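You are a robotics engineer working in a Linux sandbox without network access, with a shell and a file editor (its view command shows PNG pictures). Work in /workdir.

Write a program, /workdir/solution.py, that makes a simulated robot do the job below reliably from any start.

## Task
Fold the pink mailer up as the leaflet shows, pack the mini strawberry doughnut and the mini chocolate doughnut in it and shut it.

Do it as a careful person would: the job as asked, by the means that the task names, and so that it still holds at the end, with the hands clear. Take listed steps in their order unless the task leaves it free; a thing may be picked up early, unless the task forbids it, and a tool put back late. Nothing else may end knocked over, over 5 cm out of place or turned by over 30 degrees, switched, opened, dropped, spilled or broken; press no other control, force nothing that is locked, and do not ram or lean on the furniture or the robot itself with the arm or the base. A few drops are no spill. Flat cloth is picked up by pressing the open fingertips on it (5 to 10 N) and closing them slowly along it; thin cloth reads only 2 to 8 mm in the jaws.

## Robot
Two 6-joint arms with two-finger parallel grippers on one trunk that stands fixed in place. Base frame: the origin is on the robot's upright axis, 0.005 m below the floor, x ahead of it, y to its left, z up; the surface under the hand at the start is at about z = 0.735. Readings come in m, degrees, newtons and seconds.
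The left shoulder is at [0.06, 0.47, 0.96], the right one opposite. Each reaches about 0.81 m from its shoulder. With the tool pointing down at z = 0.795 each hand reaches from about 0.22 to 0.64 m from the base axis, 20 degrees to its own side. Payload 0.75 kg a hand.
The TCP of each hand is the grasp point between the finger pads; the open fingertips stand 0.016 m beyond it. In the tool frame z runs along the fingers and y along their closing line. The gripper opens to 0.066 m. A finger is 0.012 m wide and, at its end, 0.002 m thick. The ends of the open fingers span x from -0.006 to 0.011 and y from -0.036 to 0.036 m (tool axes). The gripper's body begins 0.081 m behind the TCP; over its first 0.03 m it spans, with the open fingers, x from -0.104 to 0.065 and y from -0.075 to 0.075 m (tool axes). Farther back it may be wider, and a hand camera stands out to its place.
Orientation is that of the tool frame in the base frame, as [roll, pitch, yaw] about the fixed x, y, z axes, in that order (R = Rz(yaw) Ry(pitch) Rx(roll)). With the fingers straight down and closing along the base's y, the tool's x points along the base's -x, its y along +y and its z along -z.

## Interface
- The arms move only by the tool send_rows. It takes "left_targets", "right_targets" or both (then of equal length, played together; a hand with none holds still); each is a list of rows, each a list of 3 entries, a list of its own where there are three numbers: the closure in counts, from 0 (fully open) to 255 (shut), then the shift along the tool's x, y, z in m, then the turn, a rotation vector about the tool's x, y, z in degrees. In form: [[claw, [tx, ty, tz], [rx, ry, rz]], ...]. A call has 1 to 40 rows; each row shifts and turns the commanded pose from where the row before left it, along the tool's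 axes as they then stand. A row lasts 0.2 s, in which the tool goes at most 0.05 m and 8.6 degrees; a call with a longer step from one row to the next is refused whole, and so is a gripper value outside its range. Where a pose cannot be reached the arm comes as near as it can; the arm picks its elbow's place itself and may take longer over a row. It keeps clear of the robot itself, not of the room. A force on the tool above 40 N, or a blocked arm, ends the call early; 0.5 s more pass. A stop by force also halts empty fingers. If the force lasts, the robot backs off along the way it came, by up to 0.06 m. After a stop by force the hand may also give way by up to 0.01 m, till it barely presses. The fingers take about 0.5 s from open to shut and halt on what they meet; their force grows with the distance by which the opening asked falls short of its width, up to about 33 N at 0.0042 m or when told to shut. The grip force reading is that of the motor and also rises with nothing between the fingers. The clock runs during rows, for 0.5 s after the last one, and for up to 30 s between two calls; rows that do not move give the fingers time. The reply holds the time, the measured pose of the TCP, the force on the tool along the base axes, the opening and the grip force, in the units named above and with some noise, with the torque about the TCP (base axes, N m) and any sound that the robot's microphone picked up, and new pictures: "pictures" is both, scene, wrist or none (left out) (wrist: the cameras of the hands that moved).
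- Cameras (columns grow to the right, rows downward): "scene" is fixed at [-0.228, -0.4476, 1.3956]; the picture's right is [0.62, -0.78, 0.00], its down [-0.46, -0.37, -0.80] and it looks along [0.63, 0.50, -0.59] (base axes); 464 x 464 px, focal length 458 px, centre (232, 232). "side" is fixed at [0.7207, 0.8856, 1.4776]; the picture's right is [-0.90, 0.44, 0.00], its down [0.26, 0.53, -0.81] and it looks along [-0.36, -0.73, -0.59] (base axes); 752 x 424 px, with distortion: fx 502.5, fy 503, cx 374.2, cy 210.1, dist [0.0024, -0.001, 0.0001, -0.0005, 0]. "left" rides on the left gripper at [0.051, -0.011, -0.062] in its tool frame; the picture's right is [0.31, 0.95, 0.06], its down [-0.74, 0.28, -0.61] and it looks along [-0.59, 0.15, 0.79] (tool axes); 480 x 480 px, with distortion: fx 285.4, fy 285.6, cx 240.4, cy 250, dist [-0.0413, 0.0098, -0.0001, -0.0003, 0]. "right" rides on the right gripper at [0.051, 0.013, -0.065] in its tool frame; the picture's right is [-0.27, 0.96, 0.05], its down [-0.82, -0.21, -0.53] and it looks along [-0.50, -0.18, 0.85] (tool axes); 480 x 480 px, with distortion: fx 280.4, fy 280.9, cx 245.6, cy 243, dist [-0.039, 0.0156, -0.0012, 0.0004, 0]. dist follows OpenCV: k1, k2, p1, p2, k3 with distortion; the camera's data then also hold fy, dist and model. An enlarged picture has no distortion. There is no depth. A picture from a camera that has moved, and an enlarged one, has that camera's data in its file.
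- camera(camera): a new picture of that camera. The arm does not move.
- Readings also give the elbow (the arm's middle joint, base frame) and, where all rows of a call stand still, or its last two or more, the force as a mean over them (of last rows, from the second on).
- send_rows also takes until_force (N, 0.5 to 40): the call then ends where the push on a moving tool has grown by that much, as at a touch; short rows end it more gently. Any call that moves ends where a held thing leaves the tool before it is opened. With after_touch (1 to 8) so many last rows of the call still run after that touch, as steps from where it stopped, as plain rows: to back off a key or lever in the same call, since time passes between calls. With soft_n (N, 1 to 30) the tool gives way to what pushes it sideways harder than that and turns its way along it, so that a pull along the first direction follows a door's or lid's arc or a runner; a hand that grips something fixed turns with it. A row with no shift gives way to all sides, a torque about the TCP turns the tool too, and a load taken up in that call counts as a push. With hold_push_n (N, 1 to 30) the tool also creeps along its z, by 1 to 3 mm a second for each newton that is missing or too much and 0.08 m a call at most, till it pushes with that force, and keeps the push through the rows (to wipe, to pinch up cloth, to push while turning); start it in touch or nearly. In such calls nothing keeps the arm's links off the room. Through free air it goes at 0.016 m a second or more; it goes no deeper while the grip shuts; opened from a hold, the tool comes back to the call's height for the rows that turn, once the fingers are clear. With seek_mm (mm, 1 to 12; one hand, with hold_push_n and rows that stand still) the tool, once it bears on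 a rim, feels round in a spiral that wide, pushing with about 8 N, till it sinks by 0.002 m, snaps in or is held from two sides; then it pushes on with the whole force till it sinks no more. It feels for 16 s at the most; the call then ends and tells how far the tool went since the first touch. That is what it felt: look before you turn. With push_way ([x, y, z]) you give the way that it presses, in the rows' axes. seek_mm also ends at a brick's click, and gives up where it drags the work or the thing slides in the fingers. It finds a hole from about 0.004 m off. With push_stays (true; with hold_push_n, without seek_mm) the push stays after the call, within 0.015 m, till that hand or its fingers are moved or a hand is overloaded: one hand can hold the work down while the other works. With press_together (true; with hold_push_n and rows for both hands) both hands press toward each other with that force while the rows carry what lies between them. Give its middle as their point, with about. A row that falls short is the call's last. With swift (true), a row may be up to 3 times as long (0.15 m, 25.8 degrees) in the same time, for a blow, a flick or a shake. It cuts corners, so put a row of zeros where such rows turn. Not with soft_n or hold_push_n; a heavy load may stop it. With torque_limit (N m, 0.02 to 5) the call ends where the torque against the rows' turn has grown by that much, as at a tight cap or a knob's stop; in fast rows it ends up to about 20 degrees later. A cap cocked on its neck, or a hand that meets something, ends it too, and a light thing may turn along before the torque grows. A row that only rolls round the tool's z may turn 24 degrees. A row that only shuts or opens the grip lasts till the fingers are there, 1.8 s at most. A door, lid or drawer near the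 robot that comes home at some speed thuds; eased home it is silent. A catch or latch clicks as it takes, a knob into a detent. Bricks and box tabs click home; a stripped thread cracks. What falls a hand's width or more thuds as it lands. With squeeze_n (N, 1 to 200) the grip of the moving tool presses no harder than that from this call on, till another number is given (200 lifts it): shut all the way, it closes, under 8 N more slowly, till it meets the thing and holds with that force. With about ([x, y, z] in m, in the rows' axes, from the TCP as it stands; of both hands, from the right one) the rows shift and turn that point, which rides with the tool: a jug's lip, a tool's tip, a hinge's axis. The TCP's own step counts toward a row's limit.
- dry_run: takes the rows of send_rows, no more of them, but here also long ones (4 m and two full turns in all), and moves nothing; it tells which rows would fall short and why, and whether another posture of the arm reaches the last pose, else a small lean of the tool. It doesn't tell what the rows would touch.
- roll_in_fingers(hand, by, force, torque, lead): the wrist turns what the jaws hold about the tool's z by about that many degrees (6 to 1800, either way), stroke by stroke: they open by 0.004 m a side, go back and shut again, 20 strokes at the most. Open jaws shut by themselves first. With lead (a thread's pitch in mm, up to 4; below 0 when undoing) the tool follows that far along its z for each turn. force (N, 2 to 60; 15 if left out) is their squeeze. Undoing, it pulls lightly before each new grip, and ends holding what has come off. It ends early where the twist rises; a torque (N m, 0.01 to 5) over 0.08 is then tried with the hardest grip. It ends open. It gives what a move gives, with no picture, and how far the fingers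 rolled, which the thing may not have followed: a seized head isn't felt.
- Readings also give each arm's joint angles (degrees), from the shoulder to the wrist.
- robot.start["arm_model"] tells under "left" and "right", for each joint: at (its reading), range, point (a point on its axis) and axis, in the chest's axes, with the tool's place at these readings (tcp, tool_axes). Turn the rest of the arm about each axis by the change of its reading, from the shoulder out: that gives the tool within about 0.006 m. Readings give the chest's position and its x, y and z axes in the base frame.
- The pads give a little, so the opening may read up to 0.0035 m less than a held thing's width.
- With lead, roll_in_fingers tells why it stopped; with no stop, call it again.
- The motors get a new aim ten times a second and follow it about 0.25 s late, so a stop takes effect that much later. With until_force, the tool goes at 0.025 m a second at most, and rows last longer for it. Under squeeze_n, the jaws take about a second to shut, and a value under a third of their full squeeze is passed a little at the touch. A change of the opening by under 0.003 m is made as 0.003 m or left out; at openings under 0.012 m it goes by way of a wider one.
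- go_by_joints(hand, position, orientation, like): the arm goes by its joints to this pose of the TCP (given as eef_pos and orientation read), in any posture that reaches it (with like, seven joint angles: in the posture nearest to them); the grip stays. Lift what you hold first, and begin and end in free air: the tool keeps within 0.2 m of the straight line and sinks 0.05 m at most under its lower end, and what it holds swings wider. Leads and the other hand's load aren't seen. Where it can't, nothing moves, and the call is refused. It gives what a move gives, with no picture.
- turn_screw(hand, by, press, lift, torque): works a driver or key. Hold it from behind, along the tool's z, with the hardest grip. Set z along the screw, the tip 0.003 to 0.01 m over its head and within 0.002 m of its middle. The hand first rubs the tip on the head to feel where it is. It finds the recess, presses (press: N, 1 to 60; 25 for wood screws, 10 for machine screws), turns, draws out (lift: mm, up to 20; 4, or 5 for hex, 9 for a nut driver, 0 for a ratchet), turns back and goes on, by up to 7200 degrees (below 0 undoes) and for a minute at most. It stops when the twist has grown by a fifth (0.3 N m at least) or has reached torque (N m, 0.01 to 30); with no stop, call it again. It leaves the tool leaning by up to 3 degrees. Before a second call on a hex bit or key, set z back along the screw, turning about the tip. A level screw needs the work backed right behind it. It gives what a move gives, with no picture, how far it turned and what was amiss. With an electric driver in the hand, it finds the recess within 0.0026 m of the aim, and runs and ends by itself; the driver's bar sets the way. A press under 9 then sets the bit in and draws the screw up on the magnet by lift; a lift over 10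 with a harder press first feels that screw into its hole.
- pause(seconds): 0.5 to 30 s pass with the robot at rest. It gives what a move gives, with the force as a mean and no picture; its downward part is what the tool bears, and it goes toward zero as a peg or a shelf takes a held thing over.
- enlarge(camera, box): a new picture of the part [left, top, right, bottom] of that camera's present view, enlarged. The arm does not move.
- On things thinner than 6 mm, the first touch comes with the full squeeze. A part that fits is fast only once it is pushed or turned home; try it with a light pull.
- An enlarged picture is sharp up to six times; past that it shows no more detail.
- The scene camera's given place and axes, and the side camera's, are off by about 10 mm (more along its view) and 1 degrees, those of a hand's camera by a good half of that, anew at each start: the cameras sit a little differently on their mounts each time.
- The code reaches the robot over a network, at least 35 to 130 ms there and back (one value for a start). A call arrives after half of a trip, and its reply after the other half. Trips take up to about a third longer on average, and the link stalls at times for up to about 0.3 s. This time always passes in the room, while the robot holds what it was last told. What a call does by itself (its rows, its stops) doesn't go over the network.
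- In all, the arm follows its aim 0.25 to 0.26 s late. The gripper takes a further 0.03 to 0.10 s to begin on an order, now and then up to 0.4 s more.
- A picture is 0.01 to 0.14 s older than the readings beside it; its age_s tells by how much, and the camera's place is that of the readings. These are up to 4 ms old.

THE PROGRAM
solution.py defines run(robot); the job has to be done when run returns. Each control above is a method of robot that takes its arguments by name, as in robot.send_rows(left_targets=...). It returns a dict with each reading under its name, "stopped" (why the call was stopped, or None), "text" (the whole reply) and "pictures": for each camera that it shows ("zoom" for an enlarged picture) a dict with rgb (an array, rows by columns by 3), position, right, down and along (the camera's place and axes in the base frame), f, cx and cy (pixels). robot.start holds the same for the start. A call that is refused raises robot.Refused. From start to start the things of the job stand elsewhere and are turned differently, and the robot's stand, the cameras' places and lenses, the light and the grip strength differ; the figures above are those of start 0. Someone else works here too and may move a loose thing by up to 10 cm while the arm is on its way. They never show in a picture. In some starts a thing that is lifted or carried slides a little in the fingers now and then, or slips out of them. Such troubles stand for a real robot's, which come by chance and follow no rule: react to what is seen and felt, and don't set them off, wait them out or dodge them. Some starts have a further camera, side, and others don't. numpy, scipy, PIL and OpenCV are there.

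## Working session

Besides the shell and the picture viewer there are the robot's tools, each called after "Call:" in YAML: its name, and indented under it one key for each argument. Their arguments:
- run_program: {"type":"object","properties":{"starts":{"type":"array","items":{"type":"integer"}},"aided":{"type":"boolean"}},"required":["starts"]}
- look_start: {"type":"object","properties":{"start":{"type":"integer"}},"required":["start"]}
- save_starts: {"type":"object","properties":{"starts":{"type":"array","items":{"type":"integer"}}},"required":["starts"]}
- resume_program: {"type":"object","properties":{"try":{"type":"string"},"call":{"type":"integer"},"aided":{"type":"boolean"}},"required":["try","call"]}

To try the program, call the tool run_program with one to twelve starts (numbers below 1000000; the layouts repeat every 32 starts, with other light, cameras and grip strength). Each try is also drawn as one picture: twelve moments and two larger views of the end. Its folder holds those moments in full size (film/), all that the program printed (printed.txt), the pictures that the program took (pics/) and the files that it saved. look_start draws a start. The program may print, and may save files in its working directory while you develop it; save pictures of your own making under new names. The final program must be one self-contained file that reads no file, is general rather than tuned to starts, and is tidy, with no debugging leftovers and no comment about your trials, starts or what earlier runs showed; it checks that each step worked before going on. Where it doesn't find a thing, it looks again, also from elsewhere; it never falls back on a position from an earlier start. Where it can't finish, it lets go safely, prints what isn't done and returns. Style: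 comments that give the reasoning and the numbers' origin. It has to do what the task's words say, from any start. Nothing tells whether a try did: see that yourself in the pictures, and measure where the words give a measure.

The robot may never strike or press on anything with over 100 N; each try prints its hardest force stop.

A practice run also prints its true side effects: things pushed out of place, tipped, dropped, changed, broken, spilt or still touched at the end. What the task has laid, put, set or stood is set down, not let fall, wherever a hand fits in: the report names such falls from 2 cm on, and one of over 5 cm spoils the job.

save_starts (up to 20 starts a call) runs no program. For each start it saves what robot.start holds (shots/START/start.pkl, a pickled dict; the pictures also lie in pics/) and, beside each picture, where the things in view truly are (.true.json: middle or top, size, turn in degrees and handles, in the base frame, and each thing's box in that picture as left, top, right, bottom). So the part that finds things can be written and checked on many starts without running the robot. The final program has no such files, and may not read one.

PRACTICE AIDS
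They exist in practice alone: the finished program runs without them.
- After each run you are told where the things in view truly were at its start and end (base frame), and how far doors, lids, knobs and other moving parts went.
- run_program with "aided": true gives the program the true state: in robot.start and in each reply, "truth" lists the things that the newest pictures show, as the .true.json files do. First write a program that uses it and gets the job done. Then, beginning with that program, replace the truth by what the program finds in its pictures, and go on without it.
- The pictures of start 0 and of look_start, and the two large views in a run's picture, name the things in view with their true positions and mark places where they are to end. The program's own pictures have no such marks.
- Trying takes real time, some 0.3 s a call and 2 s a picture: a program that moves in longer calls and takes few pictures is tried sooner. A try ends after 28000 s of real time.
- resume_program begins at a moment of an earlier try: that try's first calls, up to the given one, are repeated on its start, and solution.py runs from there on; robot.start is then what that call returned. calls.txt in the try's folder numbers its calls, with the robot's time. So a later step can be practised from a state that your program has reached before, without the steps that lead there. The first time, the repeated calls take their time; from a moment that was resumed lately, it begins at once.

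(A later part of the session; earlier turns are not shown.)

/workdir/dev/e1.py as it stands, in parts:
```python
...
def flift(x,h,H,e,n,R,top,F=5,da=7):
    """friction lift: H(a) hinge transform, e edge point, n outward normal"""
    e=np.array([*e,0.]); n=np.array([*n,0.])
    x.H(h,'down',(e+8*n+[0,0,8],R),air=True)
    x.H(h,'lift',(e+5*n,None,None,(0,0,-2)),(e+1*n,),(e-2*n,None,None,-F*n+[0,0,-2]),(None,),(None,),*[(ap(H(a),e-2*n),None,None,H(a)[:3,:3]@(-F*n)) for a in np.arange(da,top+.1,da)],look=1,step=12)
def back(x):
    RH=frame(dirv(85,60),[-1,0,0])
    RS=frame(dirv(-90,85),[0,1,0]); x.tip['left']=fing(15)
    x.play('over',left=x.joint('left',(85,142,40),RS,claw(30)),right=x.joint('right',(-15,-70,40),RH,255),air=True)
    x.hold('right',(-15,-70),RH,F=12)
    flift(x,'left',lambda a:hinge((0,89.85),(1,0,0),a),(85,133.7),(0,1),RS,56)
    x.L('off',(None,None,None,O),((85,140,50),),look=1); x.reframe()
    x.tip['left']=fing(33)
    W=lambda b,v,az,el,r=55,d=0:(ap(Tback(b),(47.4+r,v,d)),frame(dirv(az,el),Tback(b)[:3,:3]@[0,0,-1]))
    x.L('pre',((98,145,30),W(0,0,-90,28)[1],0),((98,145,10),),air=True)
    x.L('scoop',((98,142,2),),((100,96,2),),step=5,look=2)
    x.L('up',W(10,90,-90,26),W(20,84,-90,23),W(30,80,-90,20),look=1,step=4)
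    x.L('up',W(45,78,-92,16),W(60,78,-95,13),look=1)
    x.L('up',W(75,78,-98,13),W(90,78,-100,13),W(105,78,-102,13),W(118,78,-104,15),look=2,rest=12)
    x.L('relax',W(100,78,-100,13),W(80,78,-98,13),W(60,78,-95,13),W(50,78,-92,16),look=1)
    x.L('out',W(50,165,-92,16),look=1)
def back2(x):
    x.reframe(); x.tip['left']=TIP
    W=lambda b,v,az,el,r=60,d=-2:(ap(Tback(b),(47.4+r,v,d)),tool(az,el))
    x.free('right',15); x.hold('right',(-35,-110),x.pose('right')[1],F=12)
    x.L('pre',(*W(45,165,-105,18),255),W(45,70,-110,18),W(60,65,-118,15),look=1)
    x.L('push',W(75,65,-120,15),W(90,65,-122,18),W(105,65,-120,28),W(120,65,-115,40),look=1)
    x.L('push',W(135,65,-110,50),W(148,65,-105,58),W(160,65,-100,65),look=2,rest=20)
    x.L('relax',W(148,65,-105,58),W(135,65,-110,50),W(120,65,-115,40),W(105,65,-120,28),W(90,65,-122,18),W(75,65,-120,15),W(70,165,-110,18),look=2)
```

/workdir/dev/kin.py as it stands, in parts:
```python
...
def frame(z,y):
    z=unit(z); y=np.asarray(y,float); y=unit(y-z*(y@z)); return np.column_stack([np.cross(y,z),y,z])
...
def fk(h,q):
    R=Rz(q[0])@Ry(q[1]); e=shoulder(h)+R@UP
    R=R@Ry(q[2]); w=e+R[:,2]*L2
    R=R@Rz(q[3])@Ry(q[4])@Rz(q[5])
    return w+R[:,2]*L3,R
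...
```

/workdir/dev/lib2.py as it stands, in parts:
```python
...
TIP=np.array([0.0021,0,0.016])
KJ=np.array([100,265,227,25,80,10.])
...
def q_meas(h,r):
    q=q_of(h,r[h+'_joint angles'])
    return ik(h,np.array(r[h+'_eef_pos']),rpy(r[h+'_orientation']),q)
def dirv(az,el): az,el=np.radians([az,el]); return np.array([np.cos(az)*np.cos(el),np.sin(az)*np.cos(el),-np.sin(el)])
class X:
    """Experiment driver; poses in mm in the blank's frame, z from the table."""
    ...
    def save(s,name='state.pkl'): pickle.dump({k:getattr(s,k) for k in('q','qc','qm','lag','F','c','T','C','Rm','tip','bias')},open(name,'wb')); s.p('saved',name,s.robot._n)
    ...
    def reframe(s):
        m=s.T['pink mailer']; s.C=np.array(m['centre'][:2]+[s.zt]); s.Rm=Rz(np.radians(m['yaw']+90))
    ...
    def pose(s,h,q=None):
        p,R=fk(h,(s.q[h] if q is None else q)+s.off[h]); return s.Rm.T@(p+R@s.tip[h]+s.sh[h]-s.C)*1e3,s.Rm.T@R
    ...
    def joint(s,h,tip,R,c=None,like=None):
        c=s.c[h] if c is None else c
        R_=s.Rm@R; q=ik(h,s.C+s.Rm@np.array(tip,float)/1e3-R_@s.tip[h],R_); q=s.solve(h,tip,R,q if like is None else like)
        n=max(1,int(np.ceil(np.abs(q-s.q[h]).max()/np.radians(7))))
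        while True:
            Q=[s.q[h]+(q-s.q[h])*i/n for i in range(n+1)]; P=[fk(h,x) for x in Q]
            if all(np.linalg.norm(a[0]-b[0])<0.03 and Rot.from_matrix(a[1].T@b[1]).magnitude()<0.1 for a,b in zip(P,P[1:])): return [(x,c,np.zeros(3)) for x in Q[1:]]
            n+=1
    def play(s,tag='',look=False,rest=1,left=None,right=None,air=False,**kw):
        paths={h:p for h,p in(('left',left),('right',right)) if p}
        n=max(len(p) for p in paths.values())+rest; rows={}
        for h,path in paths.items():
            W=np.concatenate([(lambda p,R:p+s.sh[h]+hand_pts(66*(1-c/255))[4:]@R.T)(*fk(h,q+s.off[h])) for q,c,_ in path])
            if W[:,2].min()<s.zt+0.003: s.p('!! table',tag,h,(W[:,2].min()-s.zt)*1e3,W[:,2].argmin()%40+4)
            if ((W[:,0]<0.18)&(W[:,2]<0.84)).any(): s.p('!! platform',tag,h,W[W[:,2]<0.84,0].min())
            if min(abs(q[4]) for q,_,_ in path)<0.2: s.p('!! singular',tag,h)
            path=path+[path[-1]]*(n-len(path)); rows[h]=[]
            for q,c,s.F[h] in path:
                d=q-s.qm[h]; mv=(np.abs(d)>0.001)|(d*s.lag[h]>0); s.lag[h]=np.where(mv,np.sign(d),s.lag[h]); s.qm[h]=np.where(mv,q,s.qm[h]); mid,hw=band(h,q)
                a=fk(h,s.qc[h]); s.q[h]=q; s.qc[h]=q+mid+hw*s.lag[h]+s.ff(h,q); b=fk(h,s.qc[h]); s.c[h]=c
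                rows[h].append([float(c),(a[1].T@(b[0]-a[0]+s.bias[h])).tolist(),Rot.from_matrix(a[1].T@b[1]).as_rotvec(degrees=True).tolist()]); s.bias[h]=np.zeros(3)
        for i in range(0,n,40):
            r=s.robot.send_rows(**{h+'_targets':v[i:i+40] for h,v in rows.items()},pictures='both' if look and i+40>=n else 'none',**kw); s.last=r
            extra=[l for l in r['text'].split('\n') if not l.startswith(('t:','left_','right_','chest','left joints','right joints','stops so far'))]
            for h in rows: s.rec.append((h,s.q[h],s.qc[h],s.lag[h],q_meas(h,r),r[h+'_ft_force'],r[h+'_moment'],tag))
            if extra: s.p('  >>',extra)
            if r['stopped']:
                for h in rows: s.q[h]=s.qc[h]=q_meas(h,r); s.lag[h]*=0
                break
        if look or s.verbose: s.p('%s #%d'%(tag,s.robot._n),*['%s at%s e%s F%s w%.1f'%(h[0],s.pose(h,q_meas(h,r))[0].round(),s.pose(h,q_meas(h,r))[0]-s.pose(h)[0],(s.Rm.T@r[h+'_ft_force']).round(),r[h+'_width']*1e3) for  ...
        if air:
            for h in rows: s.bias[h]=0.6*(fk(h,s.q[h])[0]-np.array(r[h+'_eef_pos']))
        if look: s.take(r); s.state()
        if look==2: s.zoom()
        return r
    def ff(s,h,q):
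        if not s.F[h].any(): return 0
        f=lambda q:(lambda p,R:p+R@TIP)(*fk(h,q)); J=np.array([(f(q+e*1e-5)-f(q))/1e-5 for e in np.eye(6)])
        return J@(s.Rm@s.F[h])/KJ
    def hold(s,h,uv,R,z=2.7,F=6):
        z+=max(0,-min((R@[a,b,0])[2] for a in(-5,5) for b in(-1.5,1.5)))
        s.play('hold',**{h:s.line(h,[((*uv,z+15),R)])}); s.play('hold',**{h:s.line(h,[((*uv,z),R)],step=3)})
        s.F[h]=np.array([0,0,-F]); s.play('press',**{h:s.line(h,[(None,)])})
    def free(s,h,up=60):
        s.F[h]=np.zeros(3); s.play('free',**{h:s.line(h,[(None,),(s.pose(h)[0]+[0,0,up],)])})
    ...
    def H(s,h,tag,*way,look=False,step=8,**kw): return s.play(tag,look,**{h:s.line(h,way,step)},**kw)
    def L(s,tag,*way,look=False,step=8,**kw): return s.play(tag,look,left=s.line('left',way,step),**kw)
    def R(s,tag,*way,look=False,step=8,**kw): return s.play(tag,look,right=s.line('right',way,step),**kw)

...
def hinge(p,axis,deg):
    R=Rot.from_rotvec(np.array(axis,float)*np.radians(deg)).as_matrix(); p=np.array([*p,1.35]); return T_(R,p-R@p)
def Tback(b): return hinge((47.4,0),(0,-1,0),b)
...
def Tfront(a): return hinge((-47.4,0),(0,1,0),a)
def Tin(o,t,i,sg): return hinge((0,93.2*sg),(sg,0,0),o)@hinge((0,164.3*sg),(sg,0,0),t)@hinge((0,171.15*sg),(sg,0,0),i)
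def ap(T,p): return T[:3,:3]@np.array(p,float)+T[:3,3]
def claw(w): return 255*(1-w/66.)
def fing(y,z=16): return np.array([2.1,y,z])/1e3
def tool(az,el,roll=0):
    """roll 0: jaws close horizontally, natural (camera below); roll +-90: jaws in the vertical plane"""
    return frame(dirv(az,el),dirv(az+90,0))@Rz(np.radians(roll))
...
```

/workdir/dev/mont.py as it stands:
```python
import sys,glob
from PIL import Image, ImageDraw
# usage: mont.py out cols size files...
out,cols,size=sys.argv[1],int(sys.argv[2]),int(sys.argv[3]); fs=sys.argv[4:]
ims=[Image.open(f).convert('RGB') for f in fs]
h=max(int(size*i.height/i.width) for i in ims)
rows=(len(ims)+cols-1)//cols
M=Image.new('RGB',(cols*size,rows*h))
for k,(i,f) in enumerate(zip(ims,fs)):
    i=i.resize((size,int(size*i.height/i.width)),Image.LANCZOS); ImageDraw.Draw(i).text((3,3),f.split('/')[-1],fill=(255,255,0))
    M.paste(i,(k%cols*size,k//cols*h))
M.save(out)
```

View /workdir/pics/m.png

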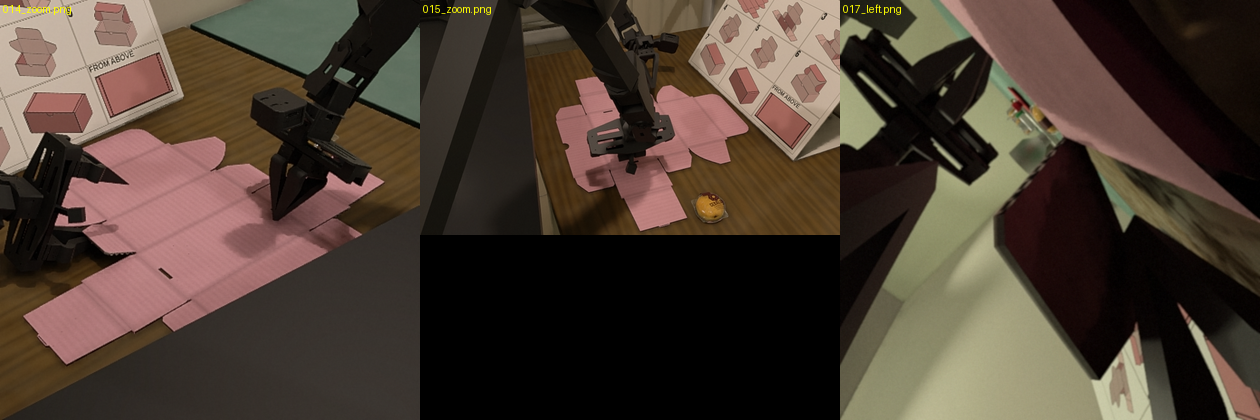

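```bash
cd /workdir && python3 - <<'E'
s=open('/workdir/dev/lib2.py').read()
s=s.replace("    def ff(s,h,q):","""    def fest(s,h,r):
        q=s.q[h]; f=lambda q:(lambda p,R:p+R@s.tip[h])(*fk(h,q)); J=np.array([(f(q+e*1e-5)-f(q))/1e-5 for e in np.eye(6)])@s.Rm
        w=1/np.radians([.1,.4,.4,.25,.25,.3]); d=q_meas(h,r)-q-s.ff(h,q)
        return np.linalg.lstsq(J/KJ[:,None]*w[:,None],d*w,rcond=None)[0]
    def ff(s,h,q):""").replace("(s.Rm.T@r[h+'_ft_force']).round()","s.fest(h,r)")
open('/workdir/dev/lib2.py','w').write(s)
s=open('/workdir/dev/e1.py').read()
s=s[:s.index('def back(x)')]+'''def back(x):
    RH=frame(dirv(85,55),[-1,0,0])
    RS=frame(dirv(-90,85),[0,1,0]); x.tip['left']=fing(15)
    x.play('over',left=x.joint('left',(85,142,40),RS,claw(30)),right=x.joint('right',(-20,0,40),RH,255),air=True)
    x.hold('right',(-20,0),RH,F=14)
    flift(x,'left',lambda a:hinge((0,89.85),(1,0,0),a),(85,133.7),(0,1),RS,56)
    x.L('off',(None,None,None,O),((85,140,50),),look=1); x.reframe()
    x.tip['left']=fing(33)
    W=lambda b,v,az,el,r=55,d=0:(ap(Tback(b),(47.4+r,v,d)),frame(dirv(az,el),Tback(b*.65)[:3,:3]@[0,0,-1]))
    x.L('pre',((98,145,30),W(0,0,-90,28)[1],0),((98,145,10),),air=True)
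    x.L('scoop',((98,142,2),),((100,96,2),),step=5,look=1)
    x.L('up',W(10,90,-90,26),look=1,step=4)
    x.L('up',W(20,88,-90,24),W(30,88,-90,22),look=1,step=4)
    x.L('up',W(45,88,-90,20),W(60,88,-90,18),look=1)
    x.L('up',W(75,88,-92,17),W(90,88,-94,16),W(98,88,-95,16),look=2,rest=12)
    x.L('relax',W(80,88,-92,17),W(60,88,-90,18),W(42,92,-90,20),look=1)
    x.L('out',W(42,165,-90,20),look=1)
def back2(x):
    x.reframe(); x.tip['left']=TIP
    W=lambda b,v,az,el,r=60,d=-2:(ap(Tback(b),(47.4+r,v,d)),tool(az,el))
    x.free('right',15); x.R('open',(None,None,0)); x.hold('right',(0,-156),tool(90,65),F=16)
    x.L('pre',(*W(40,165,-105,22),255),W(40,70,-110,22),W(55,60,-118,18),look=1)
    x.L('push',W(75,60,-120,15),W(90,60,-122,18),look=1)
    x.L('push',W(105,60,-120,28),W(120,60,-115,40),look=1)
    x.L('push',W(135,60,-110,50),W(148,60,-105,58),W(160,60,-100,65),look=2,rest=20)
    x.L('relax',W(148,60,-105,58),W(135,60,-110,50),W(120,60,-115,40),W(105,60,-120,28),W(90,60,-122,18),W(75,65,-120,15),W(70,165,-110,18),look=2)
'''
open('/workdir/dev/e1.py','w').write(s)
E
(cat dev/e1.py; cat <<'E'
def run(robot):
    x=X(robot,12); back(x); x.save('back.pkl')
    if x.T['B']['now']>45: back2(x); x.save('back2.pkl')
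E
) | dev/mk
```

```text
(no output)
```

Call:
run_program:
  starts: [12]
  aided: true

```text
start 12: the program ran to its end; ended at 42 s after 19 calls; force stops 0; side effects: gift is still touched; picture: runs/021_start12/film.png
truly, at the start (base frame, m): pink mailer middle [0.35, -0.019, 0.722], turned -85.0 degrees; mini strawberry doughnut middle [0.432, 0.297, 0.735], turned 90.0 degrees; pink mailer inside top [0.354, -0.019, 0.723], turned -85.0 degrees; mini chocolate doughnut middle [0.451, -0.253, 0.735], turned 1.0 degrees; pink mailer right outer wall middle [0.36, -0.148, 0.722], turned to -0.0 degrees (shut 90.0, open 0.0); pink mailer right front ear middle [0.278, -0.136, 0.722], turned to -0.0 degrees (shut 90.0, open 0.0); pink mailer right wall top middle [0.363, -0.186, 0.722], turned to -0.0 degrees (shut 90.0, open 0.0); pink mailer right inner wall middle [0.366, -0.224, 0.722], turned to -0.0 degrees (shut 90.0, open 0.0); pink mailer left inner wall middle [0.333, 0.186, 0.722], turned to -0.0 degrees (shut 90.0, open 0.0); pink mailer left wall top middle [0.336, 0.148, 0.722], turned to -0.0 degrees (shut 90.0, open 0.0); pink mailer right back ear middle [0.44, -0.123, 0.722], turned to 0.0 degrees (shut 90.0, open 0.0); pink mailer left outer wall middle [0.339, 0.11, 0.722], turned to -0.0 degrees (shut 90.0, open 0.0); pink mailer front wall middle [0.267, -0.026, 0.722], turned to -0.0 degrees (shut 90.0, open 0.0); pink mailer left front ear middle [0.26, 0.085, 0.722], turned to -0.0 degrees (shut 90.0, open 0.0); pink mailer left back ear middle [0.422, 0.098, 0.722], turned to 0.0 degrees (shut 90.0, open 0.0); pink mailer back wall middle [0.433, -0.012, 0.722], turned to -0.0 degrees (shut 90.0, open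 0.0)
truly, at the end (base frame, m): pink mailer middle [0.35, -0.019, 0.722], turned -85.0 degrees; mini strawberry doughnut middle [0.432, 0.297, 0.735], turned 90.0 degrees; pink mailer inside top [0.354, -0.019, 0.723], turned -85.0 degrees; mini chocolate doughnut middle [0.451, -0.253, 0.735], turned 1.0 degrees; pink mailer front wall middle [0.267, -0.026, 0.722], turned to 0.0 degrees (shut 90.0, open 0.0); pink mailer left back ear middle [0.41, 0.096, 0.749], turned to 18.8 degrees (shut 90.0, open 0.0); pink mailer left lid wing middle [0.476, 0.099, 0.798], turned to 0.0 degrees (shut 90.0, open 0.0); pink mailer back wall middle [0.424, -0.013, 0.745], turned to 40.9 degrees (shut 90.0, open 0.0); pink mailer left wall top middle [0.337, 0.148, 0.722], turned to -0.0 degrees (shut 90.0, open 0.0); pink mailer left inner wall middle [0.334, 0.186, 0.722], turned to -0.0 degrees (shut 90.0, open 0.0); pink mailer left outer wall middle [0.34, 0.11, 0.722], turned to 0.0 degrees (shut 90.0, open 0.0); pink mailer right front ear middle [0.277, -0.136, 0.722], turned to 0.0 degrees (shut 90.0, open 0.0); pink mailer right outer wall middle [0.36, -0.148, 0.722], turned to 0.0 degrees (shut 90.0, open 0.0); pink mailer left front ear middle [0.26, 0.085, 0.722], turned to 0.0 degrees (shut 90.0, open 0.0); pink mailer right back ear middle [0.431, -0.124, 0.744], turned to 0.0 degrees (shut 90.0, open 0.0); pink mailer right wall top middle [0.363, -0.186, 0.722], turned to -0.0 degrees (shut 90.0, open 0.0)
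truly, parts that move: pink mailer right outer wall turns from 90 (shut) to 0 (open) degrees: -0 at the start, -0 to -0 on the way, 0 at the end; pink mailer right front ear turns from 90 (shut) to 0 (open) degrees: -0 at the start, -0 to -0 on the way, 0 at the end; pink mailer right wall top turns from 90 (shut) to 0 (open) degrees: -0 at the start, -0 to -0 on the way, -0 at the end; pink mailer right inner wall turns from 90 (shut) to 0 (open) degrees: -0 at the start, -0 to -0 on the way, -0 at the end; pink mailer left inner wall turns from 90 (shut) to 0 (open) degrees: -0 at the start, -0 to -0 on the way, -0 at the end; pink mailer left wall top turns from 90 (shut) to 0 (open) degrees: -0 at the start, -0 to -0 on the way, -0 at the end; pink mailer right back ear turns from 90 (shut) to 0 (open) degrees: 0 at the start, 0 to 0 on the way, 0 at the end; pink mailer left outer wall turns from 90 (shut) to 0 (open) degrees: -0 at the start, -0 to -0 on the way, 0 at the end
```

```bash
cd /workdir && dev/last 3 400
```

```text
/workdir/runs/021_start12
lift #9 l at[85 121 29] e[0.5 6.7 -6] F[2.7 1.4 -3.2] w31.1 | box [0 0 1.5] -86.0 0 Lbe=42
off #10 l at[84 139 49] e[-0.7 -1.1 -0.7] F[0.7 -1.4 -1.4] w30.0 | box [0 0 1.5] -86.0 0 Lbe=17
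scoop #12 l at[101 97 2] e[1.1 1.3 -0] F[0.9 -0.7 -1] w65.8 | box [0 0 1.5] -86.0 0 Lbe=24
up #13 l at[103 94 6] e[0.7 3.7 -4] F[3.4 -3.4 -4.4] w66.1 | box [0 0 1.5] -86.0 0 B=4 Lbe=26
up #14 l at[98 94 21] e[2 5.8 -6.6] F[3.5 -2.1 -4.1] w66.1 | box [0 0 1.5] -86.0 0 B=22 Lbe=25
up #15 l at[82 94 42] e[5.8 6.4 -6.3] F[4.7 -2.9 -4] w66.1 | box [0 0 1.5] -86.0 0 B=50 Lbe=29
up #16 l at[52 94 54] e[10.7 6 -2.4] F[2.7 2.3 0.5] w66.1 | box [0 0 1.5] -85.0 0 B=85 Lbe=32
relax #19 l at[89 93 36] e[-0.3 0.7 -0.7] F[-0.4 0.7 -0.5] w65.8 | box [0 0 1.5] -85.0 0 B=43 Lbe=19
out #20 l at[88 165 36] e[-1.4 -0.4 -0.8] F[2 -3.5 -2] w65.8 | box [0 0 1.5] -85.0 0 B=41 Lbe=19
saved back.pkl 20
```

```bash
cd /workdir && python3 - <<'E'
s=open('/workdir/dev/e1.py').read()
s=s.replace("frame(dirv(az,el),Tback(b*.65)[:3,:3]@[0,0,-1]))","frame(dirv(az,el),Tback(b*.65)[:3,:3]@[0,0,-1]),None,Tback(b)[:3,2]*k*3.9*.47*b/r)").replace("r=55,d=0:","r=55,d=0,k=1:")
s=s.replace("W(80,88,-92,17),W(60,88,-90,18),W(42,92,-90,20)","W(80,92,-92,17,k=.5),W(60,94,-90,18,k=0),W(42,96,-90,20,k=0)").replace("W(42,165,-90,20)","W(42,165,-90,20,k=0)")
s=s.replace(",88,",",91,").replace("W(10,90","W(10,92").replace("W(98,91,-95,16),look=2,rest=12","W(102,91,-95,16),look=2,rest=20")
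s=s.replace("d=-2:(ap(Tback(b),(47.4+r,v,d)),tool(az,el))","d=-2:(ap(Tback(b),(47.4+r,v,d)),tool(az,el),255,Tback(b)[:3,2]*3.9*max(0,min(b-b0,.47*b))/r)").replace("(*W(40,165,-105,22),255)","W(40,165,-105,22)")
s=s.replace("x.reframe(); x.tip['left']=TIP","x.reframe(); x.tip['left']=TIP; b0=55").replace("    x.L('relax',W(148","    b0=95; x.L('relax',W(148")
s+='''def front(x):
    x.reframe(); x.tip['left']=fing(15)
    RS=frame(dirv(0,85),[-1,0,0]); 
    x.free('right',15); x.R('shut',(None,None,255)); x.hold('right',(-25,-10),tool(70,60),F=14)
    x.play('over',left=x.joint('left',(-60,170,90),tool(-60,85,0),claw(30)))
    x.tip['left']=fing(-15); RS=frame(dirv(0,87),[1,0,0])
    x.L('over',((-126,70,50),RS),air=True)
    flift(x,'left',Tfront,(-118.4,70),(-1,0),RS,49,F=6)
    x.L('off',(None,None,None,O),((-122,70,60),),look=2); x.reframe()
def front2(x):
    x.free('right',15); x.R('open',((0,-156,30),tool(90,65),0)); x.hold('right',(0,-156),tool(90,65),F=16)
    a0=x.T['F']['now']
    def W(a,r,dz=0,el=85): return ap(Tfront(a),(-47.4-r,50,0))+[0,0,dz],frame(dirv(0,el),[1,0,0]),None,Tfront(a)[:3,2]*3.9*max(0,min(a-a0,.47*a))/r
    x.L('down',((-122,50,8),),air=True)
    x.L('push',*[W(a,71,-18) for a in np.linspace(a0,90,7)],look=1)
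    x.L('push',*[W(a,56,el=85-(a-90)/5) for a in np.linspace(100,160,7)],look=2,rest=20)
    a0=95
    x.L('relax',*[W(a,56,el=85-(a-90)/5) for a in np.linspace(150,75,7)],((-75,50,100),),look=2)
'''
open('/workdir/dev/e1.py','w').write(s)
E
(cat dev/e1.py; cat <<'E'
def run(robot):
    x=X(robot,12); back(x); x.save('back.pkl')
    if x.T['B']['now']<45: return
    back2(x); x.save('back2.pkl')
    front(x); x.save('front.pkl')
    if x.T['F']['now']<12: return
    front2(x); x.save('front2.pkl')
E
) | dev/mk
```

```text
(no output)
```

Call:
run_program:
  starts: [12]
  aided: true

```text
start 12: the program ran to its end; ended at 44 s after 19 calls; force stops 0; side effects: gift is still touched; picture: runs/022_start12/film.png
truly, at the start (base frame, m): pink mailer middle [0.35, -0.019, 0.722], turned -85.0 degrees; mini strawberry doughnut middle [0.432, 0.297, 0.735], turned 90.0 degrees; pink mailer inside top [0.354, -0.019, 0.723], turned -85.0 degrees; mini chocolate doughnut middle [0.451, -0.253, 0.735], turned 1.0 degrees; pink mailer right outer wall middle [0.36, -0.148, 0.722], turned to -0.0 degrees (shut 90.0, open 0.0); pink mailer right front ear middle [0.278, -0.136, 0.722], turned to -0.0 degrees (shut 90.0, open 0.0); pink mailer right wall top middle [0.363, -0.186, 0.722], turned to -0.0 degrees (shut 90.0, open 0.0); pink mailer right inner wall middle [0.366, -0.224, 0.722], turned to -0.0 degrees (shut 90.0, open 0.0); pink mailer left inner wall middle [0.333, 0.186, 0.722], turned to -0.0 degrees (shut 90.0, open 0.0); pink mailer left wall top middle [0.336, 0.148, 0.722], turned to -0.0 degrees (shut 90.0, open 0.0); pink mailer right back ear middle [0.44, -0.123, 0.722], turned to 0.0 degrees (shut 90.0, open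 0.0); pink mailer left outer wall middle [0.339, 0.11, 0.722], turned to -0.0 degrees (shut 90.0, open 0.0); pink mailer front wall middle [0.267, -0.026, 0.722], turned to -0.0 degrees (shut 90.0, open 0.0); pink mailer left front ear middle [0.26, 0.085, 0.722], turned to -0.0 degrees (shut 90.0, open 0.0); pink mailer left back ear middle [0.422, 0.098, 0.722], turned to 0.0 degrees (shut 90.0, open 0.0); pink mailer back wall middle [0.433, -0.012, 0.722], turned to -0.0 degrees (shut 90.0, open 0.0)
truly, at the end (base frame, m): pink mailer middle [0.348, -0.018, 0.722], turned -84.0 degrees; mini strawberry doughnut middle [0.432, 0.297, 0.735], turned 90.0 degrees; pink mailer inside top [0.352, -0.017, 0.723], turned -84.0 degrees; mini chocolate doughnut middle [0.451, -0.253, 0.735], turned 1.0 degrees; pink mailer front wall middle [0.265, -0.027, 0.722], turned to 0.0 degrees (shut 90.0, open 0.0); pink mailer left back ear middle [0.403, 0.098, 0.751], turned to 22.4 degrees (shut 90.0, open 0.0); pink mailer left lid wing middle [0.468, 0.104, 0.8], turned to 0.0 degrees (shut 90.0, open 0.0); pink mailer back wall middle [0.421, -0.01, 0.746], turned to 42.4 degrees (shut 90.0, open 0.0); pink mailer left wall top middle [0.33, 0.149, 0.722], turned to -0.0 degrees (shut 90.0, open 0.0); pink mailer left outer wall middle [0.334, 0.11, 0.722], turned to 0.0 degrees (shut 90.0, open 0.0); pink mailer left inner wall middle [0.326, 0.187, 0.722], turned to -0.0 degrees (shut 90.0, open 0.0); pink mailer right front ear middle [0.279, -0.137, 0.722], turned to 0.0 degrees (shut 90.0, open 0.0); pink mailer right outer wall middle [0.361, -0.146, 0.722], turned to 0.0 degrees (shut 90.0, open 0.0); pink mailer left front ear middle [0.255, 0.084, 0.722],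 turned to 0.0 degrees (shut 90.0, open 0.0); pink mailer right back ear middle [0.432, -0.12, 0.745], turned to 0.0 degrees (shut 90.0, open 0.0); pink mailer right wall top middle [0.366, -0.185, 0.722], turned to -0.0 degrees (shut 90.0, open 0.0)
truly, parts that move: pink mailer right outer wall turns from 90 (shut) to 0 (open) degrees: -0 at the start, -0 to -0 on the way, 0 at the end; pink mailer right front ear turns from 90 (shut) to 0 (open) degrees: -0 at the start, -0 to -0 on the way, 0 at the end; pink mailer right wall top turns from 90 (shut) to 0 (open) degrees: -0 at the start, -0 to -0 on the way, -0 at the end; pink mailer right inner wall turns from 90 (shut) to 0 (open) degrees: -0 at the start, -0 to -0 on the way, -0 at the end; pink mailer left inner wall turns from 90 (shut) to 0 (open) degrees: -0 at the start, -0 to -0 on the way, -0 at the end; pink mailer left wall top turns from 90 (shut) to 0 (open) degrees: -0 at the start, -0 to -0 on the way, -0 at the end; pink mailer right back ear turns from 90 (shut) to 0 (open) degrees: 0 at the start, 0 to 0 on the way, 0 at the end; pink mailer left outer wall turns from 90 (shut) to 0 (open) degrees: -0 at the start, -0 to -0 on the way, 0 at the end
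```

```bash
cd /workdir && dev/last 4 330
```

```text
/workdir/runs/022_start12
lift #9 l at[85 121 30] e[0.2 6.6 -5.3] F[2 2.1 -1.8] w31.1 | box [0 0 1.5] -86.0 0 Lbe=43
off #10 l at[84 139 48] e[-0.6 -0.7 -1.6] F[1.8 -2.5 -3.5] w30.0 | box [0 0 1.5] -86.0 0 Lbe=18
scoop #12 l at[102 98 2] e[1.8 1.7 0.1] F[1.4 -0.6 0.3] w65.8 | box [0 0 1.5] -86.0 0 Lbe=24
up #13 l at[102 95 6] e[0.2 2.5 -4] F[1.1 -0.5 -2] w66.1 | box [0 0 1.5] -86.0 0 B=4 Lbe=26
up #14 l at[97 96 22] e[0.9 4.6 -5.3] F[2.9 -1.4 -4.1] w66.1 | box [0 0 1.5] -86.0 0 B=22 Lbe=26
up #15 l at[79 96 43] e[3.3 4.8 -4.9] F[3.8 0 -3] w66.1 | box [0 0 1.5] -85.0 0 B=51 Lbe=34
up #16 l at[45 97 53] e[7.2 5.7 -2] F[4.3 4.4 1.8] w66.1 | box [-1.9 1.1 1.5] -84.0 0 B=86 Lbe=44
relax #19 l at[89 96 36] e[-0.3 0.1 -1] F[1 -1.6 -1] w65.8 | box [-1.9 1.1 1.5] -84.0 0 B=42 Lbe=22
out #20 l at[88 165 37] e[-1.5 0.3 -0.4] F[2.2 -3.4 -2.5] w65.8 | box [-1.9 1.1 1.5] -84.0 0 B=42 Lbe=22
saved back.pkl 20
```

```bash
cd /workdir && python3 dev/mont.py pics/m.png 3 450 runs/022_start12/pics/*zoom.png runs/022_start12/pics/017_left.png
```

```text
(no output)
```

View /workdir/pics/m.png

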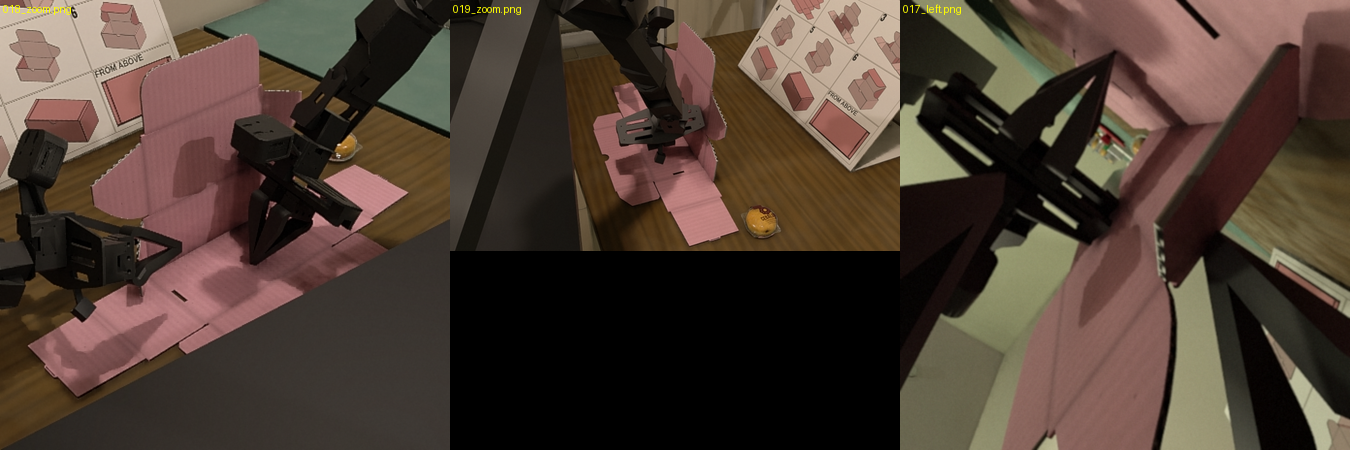

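```bash
cd /workdir && python3 - <<'E'
s=open('/workdir/dev/e1.py').read()
s=s.replace("    RH=frame(dirv(85,55),[-1,0,0])","    RH=tool(35,60,-20)").replace("(-20,0,40)","(-28,20,40)").replace("(-20,0),RH","(-28,20),RH")
s=s.replace("(100,96,2)","(100,93,2)").replace("W(10,92","W(10,89").replace(",91,",",88,").replace("k*3.9","k*3.").replace("*3.9*max","*3.*max")
open('/workdir/dev/e1.py','w').write(s)
E
(cat dev/e1.py; cat <<'E'
def run(robot):
    x=X(robot,12); back(x); x.save('back.pkl')
    if x.T['B']['now']<45: return
    back2(x); x.save('back2.pkl')
    front(x); x.save('front.pkl')
    if x.T['F']['now']<12: return
    front2(x); x.save('front2.pkl')
E
) | dev/mk
```

```text
(no output)
```

Call:
run_program:
  starts: [12]
  aided: true

```text
start 12: the program ran to its end; ended at 99 s after 45 calls; force stops 0; side effects: gift is still touched; picture: runs/023_start12/film.png
truly, at the start (base frame, m): pink mailer middle [0.35, -0.019, 0.722], turned -85.0 degrees; mini strawberry doughnut middle [0.432, 0.297, 0.735], turned 90.0 degrees; pink mailer inside top [0.354, -0.019, 0.723], turned -85.0 degrees; mini chocolate doughnut middle [0.451, -0.253, 0.735], turned 1.0 degrees; pink mailer right outer wall middle [0.36, -0.148, 0.722], turned to -0.0 degrees (shut 90.0, open 0.0); pink mailer right front ear middle [0.278, -0.136, 0.722], turned to -0.0 degrees (shut 90.0, open 0.0); pink mailer right wall top middle [0.363, -0.186, 0.722], turned to -0.0 degrees (shut 90.0, open 0.0); pink mailer right inner wall middle [0.366, -0.224, 0.722], turned to -0.0 degrees (shut 90.0, open 0.0); pink mailer left inner wall middle [0.333, 0.186, 0.722], turned to -0.0 degrees (shut 90.0, open 0.0); pink mailer left wall top middle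 [0.336, 0.148, 0.722], turned to -0.0 degrees (shut 90.0, open 0.0); pink mailer right back ear middle [0.44, -0.123, 0.722], turned to 0.0 degrees (shut 90.0, open 0.0); pink mailer left outer wall middle [0.339, 0.11, 0.722], turned to -0.0 degrees (shut 90.0, open 0.0); pink mailer front wall middle [0.267, -0.026, 0.722], turned to -0.0 degrees (shut 90.0, open 0.0); pink mailer left front ear middle [0.26, 0.085, 0.722], turned to -0.0 degrees (shut 90.0, open 0.0); pink mailer left back ear middle [0.422, 0.098, 0.722], turned to 0.0 degrees (shut 90.0, open 0.0); pink mailer back wall middle [0.433, -0.012, 0.722], turned to -0.0 degrees (shut 90.0, open 0.0)
truly, at the end (base frame, m): pink mailer middle [0.337, -0.017, 0.722], turned -81.0 degrees; mini strawberry doughnut middle [0.432, 0.297, 0.735], turned 90.0 degrees; pink mailer inside top [0.341, -0.016, 0.723], turned -81.0 degrees; mini chocolate doughnut middle [0.451, -0.253, 0.735], turned 1.0 degrees; pink mailer front wall middle [0.255, -0.03, 0.723], turned to 1.2 degrees (shut 90.0, open 0.0); pink mailer left front ear middle [0.239, 0.08, 0.723], turned to 0.0 degrees (shut 90.0, open 0.0); pink mailer back wall middle [0.39, -0.008, 0.757], turned to 79.7 degrees (shut 90.0, open 0.0); pink mailer right front ear middle [0.274, -0.139, 0.723], turned to 1.3 degrees (shut 90.0, open 0.0); pink mailer right outer wall middle [0.357, -0.144, 0.722], turned to 0.0 degrees (shut 90.0, open 0.0); pink mailer right back ear middle [0.408, -0.118, 0.755], turned to -1.8 degrees (shut 90.0, open 0.0); pink mailer left outer wall middle [0.317, 0.111, 0.722], turned to 0.0 degrees (shut 90.0, open 0.0); pink mailer lid middle [0.399, -0.007, 0.838], turned to 6.9 degrees (shut 90.0, open 0.0);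 pink mailer left wall top middle [0.311, 0.149, 0.722], turned to 0.9 degrees (shut 90.0, open 0.0); pink mailer left back ear middle [0.373, 0.101, 0.755], turned to -2.6 degrees (shut 90.0, open 0.0); pink mailer right wall top middle [0.363, -0.183, 0.722], turned to -0.0 degrees (shut 90.0, open 0.0); pink mailer right lid wing middle [0.416, -0.114, 0.836], turned to 0.0 degrees (shut 90.0, open 0.0)
truly, parts that move: pink mailer right outer wall turns from 90 (shut) to 0 (open) degrees: -0 at the start, -0 to 3 on the way, 0 at the end; pink mailer right front ear turns from 90 (shut) to 0 (open) degrees: -0 at the start, -0 to 2 on the way, 1.3 at the end; pink mailer right wall top turns from 90 (shut) to 0 (open) degrees: -0 at the start, -0 to 2.7 on the way, -0 at the end; pink mailer right inner wall turns from 90 (shut) to 0 (open) degrees: -0 at the start, -0 to -0 on the way, 0 at the end; pink mailer left inner wall turns from 90 (shut) to 0 (open) degrees: -0 at the start, -0 to 1.1 on the way, 1.1 at the end; pink mailer left wall top turns from 90 (shut) to 0 (open) degrees: -0 at the start, -0 to 1.2 on the way, 0.9 at the end; pink mailer right back ear turns from 90 (shut) to 0 (open) degrees: 0 at the start, -15.3 to 0 on the way, -1.8 at the end; pink mailer left outer wall turns from 90 (shut) to 0 (open) degrees: -0 at the start, -7.4 to 1.2 on the way, 0 at the end
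```

```bash
cd /workdir && dev/last 4 330
```

```text
/workdir/runs/023_start12
lift #9 l at[85 120 31] e[0.2 6.1 -4.6] F[1.8 2.1 -0.8] w31.1 | box [0 0 1.5] -86.0 0 Lbe=44
off #10 l at[84 140 49] e[-0.8 -0.3 -1.4] F[2.3 -3 -3.7] w30.0 | box [0 0 1.5] -86.0 0 Lbe=20
scoop #12 l at[103 95 2] e[2.7 2.2 -0] F[0.4 1 -0.1] w65.8 | box [0 0 1.5] -86.0 0 B=0 Lbe=27
up #13 l at[103 92 5] e[0.7 3 -4.2] F[1.7 -1 -2.8] w66.1 | box [0 0 1.5] -86.0 0 B=5 Lbe=26
up #14 l at[98 93 23] e[1.8 4.6 -5] F[3.2 -1.6 -3.6] w66.1 | box [0 0 4.5] -86.0 4 B=13 F=4 Lbe=25 Lout=1 Rout=1
up #15 l at[83 94 44] e[7 5.5 -4.5] F[5 -1.1 -3.6] w66.1 | box [-1 0.1 6.5] -86.0 6 B=36 F=6 Lbe=25 Lout=1 Rout=1
up #16 l at[43 92 52] e[5.5 4.4 -3.8] F[4.4 0.8 -0.1] w66.1 | box [-1 0.1 2.5] -86.0 2 B=96 F=2 Lbe=30 Rout=1
relax #19 l at[89 97 35] e[-0.1 0.7 -1.7] F[1.6 -2.3 -2.2] w65.8 | box [-1 0.1 1.5] -85.0 0 B=48 F=1 Lbe=21 Rout=1
out #20 l at[87 165 36] e[-1.9 -0.1 -1] F[1.2 -2.4 -1.9] w65.8 | box [-1 0.1 1.5] -85.0 0 B=48 F=1 Lbe=21 Rout=1
saved back.pkl 20
!! singular hold right
pre #26 l at[85 62 47] e[0.7 2.2 -1.7] F[1.1 -0.5 -1.6] w0.0 | box [0.1 1 13.5] -85.0 5 B=54 Lbe=22 Lwing=-2 Rbe=-0 Rfe=1 Rout=3 Rtop=3
push #27 l at[50 62 58] e[-0.8 1.6 -2.9] F[2.2 -0.3 -1.3] w0.0 | box [-0.9 1.1 12.5] -85.0 5 B=91 Lbe=21 Lwing=-2 Rbe=-1 Rfe=1 Rout=3 Rtop=3
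push #28 l at[20 63 55] e[-0.7 2.5 -0.2] F[2.3 0.7 0.1] w0.0 | box [-8.8 2.8 6.5] -82.0 3 B=113 Lbe=21 Lout=-7 Ltop=1 Lwing=-1 Rbe=-2 Rfe=2 Rout=3 Rtop=1
push #29 l at[-2 61 30] e[5.7 1.4 5] F[2.2 2.1 6.2] w0.0 | box [-12.9 2.1 1.5] -81.0 0 B=144 Lbe=-17 Ltop=1 Lwing=-13 Rbe=-15 Rfe=1 lid=6
relax #32 l at[70 165 54] e[-1.2 -0.3 -2.3] F[0.7 -1.5 -1.1] w0.0 | box [-12.9 2.1 1.5] -81.0 0 B=80 Lbe=-3 Lin=1 Ltop=1 Lwing=-10 Rbe=-2 Rfe=1
saved back2.pkl 34
!! platform over left 0.1649583915041602
 >> ["left hand out of reach, approached as far as the arm can: row 9 (row 9: the arm would meet the robot's body; short by 0.005 m and 1.0 degrees)"]
!! platform down left 0.13242926052729465
 >> ["left hand out of reach, approached as far as the arm can: row 1 (row 1: the arm would meet the robot's body; short by 0.027 m and 0.0 degrees)"]
!! platform lift left 0.1353923255490802
 >> ["left hand out of reach, approached as far as the arm can: row 1 (row 1: the arm would meet the robot's body; short by 0.048 m and 0.0 degrees)"]
lift #43 l at[-112 100 64] e[-18.2 30.3 11.3] F[0.5 -37.8 -17.8] w30.0 | box [1.1 0.8 1.5] -81.0 0 B=80 F=1 Lbe=-3 Ltop=1 Rbe=-2 Rfe=1 lid=7
 >> ["left hand out of reach, approached as far as the arm can: row 1 (row 1: the arm would meet the robot's body; short by 0.013 m and 1.0 degrees)"]
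off #44 l at[-113 100 64] e[9.5 29.9 3.7] F[11 -34.7 -34.2] w30.0 | box [1.1 0.8 1.5] -81.0 0 B=80 F=1 Lbe=-3 Ltop=1 Rbe=-2 Rfe=1 lid=7
saved front.pkl 46
```

```bash
cd /workdir
cat > dev/e2.py <<'E'
def side(x,h,g,sg,hold=True):
    m=np.array([1,sg,1]); RS=frame(dirv(-90*sg,87),[0,1,0]); x.tip[h]=fing(15*sg); x.tip[g]=TIP
    if hold:
        RH=tool(80*sg,62)
        x.play('over',**{h:x.joint(h,(0,252*sg,60),RS,claw(30)),g:x.joint(g,(0,-50*sg,60),RH,255)},air=True)
        x.hold(g,(0,-50*sg),RH,F=14)
    flift(x,h,lambda a:Tin(a*.3,a*.35,a*.35,sg),(0,243.8*sg),(0,sg),RS,56,F=1)
    x.H(h,'off',(None,None,None,O),((0,250*sg,90),),look=2)
    x.tip[h]=fing(0); x.reframe()
    S=lambda o,t,s,el:(ap(Tin(o,t/2,t/2,sg),(0,(171.15+s)*sg,-1)),frame(dirv(-90*sg,el),[0,1,0]),255)
    x.H(h,'under',((0,255*sg,30),*S(0,0,0,42)[1:]),((0,250*sg,6),),((0,215*sg,8),),look=1)
    x.H(h,'up',S(25,15,42,35),S(45,30,40,25),S(65,50,40,25),S(85,70,40,35),look=2)
    x.H(h,'up',S(88,95,40,55),look=1)
    for t,w,el,s in((110,60,70,40),(130,44,85,42),(150,32,90,48),(170,20,90,52),(180,12,90,54),(180,0,90,54)):
        p,R=x.pose(h); x.tip[h]=fing(-max(w,12)/2*sg)
        x.H(h,'t%d'%t,(S(90,t,s,el)[0],S(90,t,s,el)[1],claw(w)),look=1+(t==130 or w==0),step=4,rest=3)
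    x.tip[h]=TIP
    x.H(h,'open',(None,None,claw(40)),rest=4,look=1)
    x.H(h,'out',((0,90*sg,110),),look=2)
E
(cat dev/e1.py dev/e2.py; cat <<'E'
def run(robot):
    x=X(robot,12); side(x,'left','right',1)
E
) | dev/mk
```

```text
(no output)
```

Call:
run_program:
  starts: [12]
  aided: true

```text
start 12: the program ran to its end; ended at 52 s after 30 calls; force stops 0; side effects: gift is still touched; picture: runs/024_start12/film.png
truly, at the start (base frame, m): pink mailer middle [0.35, -0.019, 0.722], turned -85.0 degrees; mini strawberry doughnut middle [0.432, 0.297, 0.735], turned 90.0 degrees; pink mailer inside top [0.354, -0.019, 0.723], turned -85.0 degrees; mini chocolate doughnut middle [0.451, -0.253, 0.735], turned 1.0 degrees; pink mailer right outer wall middle [0.36, -0.148, 0.722], turned to -0.0 degrees (shut 90.0, open 0.0); pink mailer right front ear middle [0.278, -0.136, 0.722], turned to -0.0 degrees (shut 90.0, open 0.0); pink mailer right wall top middle [0.363, -0.186, 0.722], turned to -0.0 degrees (shut 90.0, open 0.0); pink mailer right inner wall middle [0.366, -0.224, 0.722], turned to -0.0 degrees (shut 90.0, open 0.0); pink mailer left inner wall middle [0.333, 0.186, 0.722], turned to -0.0 degrees (shut 90.0, open 0.0); pink mailer left wall top middle [0.336, 0.148, 0.722], turned to -0.0 degrees (shut 90.0, open 0.0); pink mailer right back ear middle [0.44, -0.123, 0.722], turned to 0.0 degrees (shut 90.0, open 0.0); pink mailer left outer wall middle [0.339, 0.11, 0.722], turned to -0.0 degrees (shut 90.0, open 0.0); pink mailer front wall middle [0.267, -0.026, 0.722], turned to -0.0 degrees (shut 90.0, open 0.0); pink mailer left front ear middle [0.26, 0.085, 0.722], turned to -0.0 degrees (shut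 90.0, open 0.0); pink mailer left back ear middle [0.422, 0.098, 0.722], turned to 0.0 degrees (shut 90.0, open 0.0); pink mailer back wall middle [0.433, -0.012, 0.722], turned to -0.0 degrees (shut 90.0, open 0.0)
truly, at the end (base frame, m): pink mailer middle [0.35, -0.019, 0.722], turned -85.0 degrees; mini strawberry doughnut middle [0.432, 0.297, 0.735], turned 90.0 degrees; pink mailer inside top [0.354, -0.018, 0.723], turned -85.0 degrees; mini chocolate doughnut middle [0.451, -0.253, 0.735], turned 1.0 degrees; pink mailer right outer wall middle [0.361, -0.147, 0.722], turned to 0.0 degrees (shut 90.0, open 0.0); pink mailer right back ear middle [0.44, -0.123, 0.722], turned to 0.0 degrees (shut 90.0, open 0.0); pink mailer right front ear middle [0.278, -0.136, 0.722], turned to 0.0 degrees (shut 90.0, open 0.0); pink mailer back wall middle [0.433, -0.012, 0.722], turned to 0.0 degrees (shut 90.0, open 0.0); pink mailer front wall middle [0.268, -0.025, 0.722], turned to 0.0 degrees (shut 90.0, open 0.0); pink mailer right wall top middle [0.364, -0.186, 0.722], turned to -0.0 degrees (shut 90.0, open 0.0); pink mailer left outer wall middle [0.34, 0.11, 0.722], turned to 0.2 degrees (shut 90.0, open 0.0); pink mailer left wall top middle [0.336, 0.149, 0.722], turned to -0.0 degrees (shut 90.0, open 0.0); pink mailer left back ear middle [0.422, 0.098, 0.722], turned to 0.0 degrees (shut 90.0, open 0.0); pink mailer right inner wall middle [0.367, -0.224, 0.722], turned to -0.0 degrees (shut 90.0, open 0.0); pink mailer left front ear middle [0.26, 0.085, 0.722], turned to 0.0 degrees (shut 90.0, open 0.0); pink mailer left inner wall middle [0.333, 0.186, 0.722], turned to 0.0 degrees (shut 90.0, open 0.0)
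truly, parts that move: pink mailer right outer wall turns from 90 (shut) to 0 (open) degrees: -0 at the start, -0 to -0 on the way, 0 at the end; pink mailer right front ear turns from 90 (shut) to 0 (open) degrees: -0 at the start, -0 to -0 on the way, 0 at the end; pink mailer right wall top turns from 90 (shut) to 0 (open) degrees: -0 at the start, -0 to -0 on the way, -0 at the end; pink mailer right inner wall turns from 90 (shut) to 0 (open) degrees: -0 at the start, -0 to -0 on the way, -0 at the end; pink mailer left inner wall turns from 90 (shut) to 0 (open) degrees: -0 at the start, -0 to -0 on the way, 0 at the end; pink mailer left wall top turns from 90 (shut) to 0 (open) degrees: -0 at the start, -0 to -0 on the way, -0 at the end; pink mailer right back ear turns from 90 (shut) to 0 (open) degrees: 0 at the start, 0 to 0 on the way, 0 at the end; pink mailer left outer wall turns from 90 (shut) to 0 (open) degrees: -0 at the start, -0 to 0.2 on the way, 0.2 at the end
```

```bash
cd /workdir && dev/last 4 330; python3 dev/mont.py pics/m.png 5 300 $(ls runs/024_start12/pics/*zoom.png | sed -n '1~2p')
```

```text
/workdir/runs/024_start12
lift #9 l at[-1 208 83] e[-1 0.7 -0.3] F[0.7 -0.3 -1.7] w30.0 | box [0 0 1.5] -85.0 0 
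off #10 l at[1 248 90] e[0.6 -1.6 -0.2] F[1.3 -1.5 -3.5] w30.0 | box [0 0 1.5] -85.0 0 
under #13 l at[-1 215 8] e[-0.7 0.2 -0] F[-1.2 1.8 1.7] w0.0 | box [0 0 1.5] -85.0 0 
up #14 l at[1 60 97] e[1.2 -0.9 -0.6] F[1.2 -2.5 -1.9] w0.0 | box [0 0 1.5] -85.0 0 
up #17 l at[0 50 79] e[0 -0.3 1.2] F[-3 6.4 2.4] w0.0 | box [0 0 1.5] -85.0 0 
t110 #18 l at[-0 48 65] e[-0.1 -0.7 0.5] F[-0.1 -0 -1] w60.2 | box [0 0 1.5] -85.0 0 
t130 #19 l at[1 52 51] e[1.3 -0.9 1] F[-0.4 1.2 1.3] w43.7 | box [0 0 1.5] -85.0 0 
t150 #22 l at[1 60 35] e[1.4 -0.5 1.3] F[-0.6 1.8 2.4] w31.9 | box [0 0 1.5] -85.0 0 
t170 #23 l at[1 75 22] e[0.7 -0.4 -0] F[0.2 -0.3 0] w19.9 | box [0 0 1.5] -85.0 0 
t180 #24 l at[1 83 19] e[1.1 -1.3 0.2] F[-0.4 0.7 1.4] w12.0 | box [0 0 1.5] -85.0 0 
t180 #25 l at[1 83 18] e[1 -1 -0.1] F[-0.2 0.3 0.7] w0.0 | box [0 0 1.5] -85.0 0 
open #28 l at[1 89 19] e[1 -1 0.4] F[-0.3 0.6 1.6] w40.0 | box [0 0 1.5] -85.0 0 
out #29 l at[2 90 110] e[1.9 -0.1 0.4] F[-1 2.6 1.9] w40.0 | box [0 0 1.5] -85.0 0 
```

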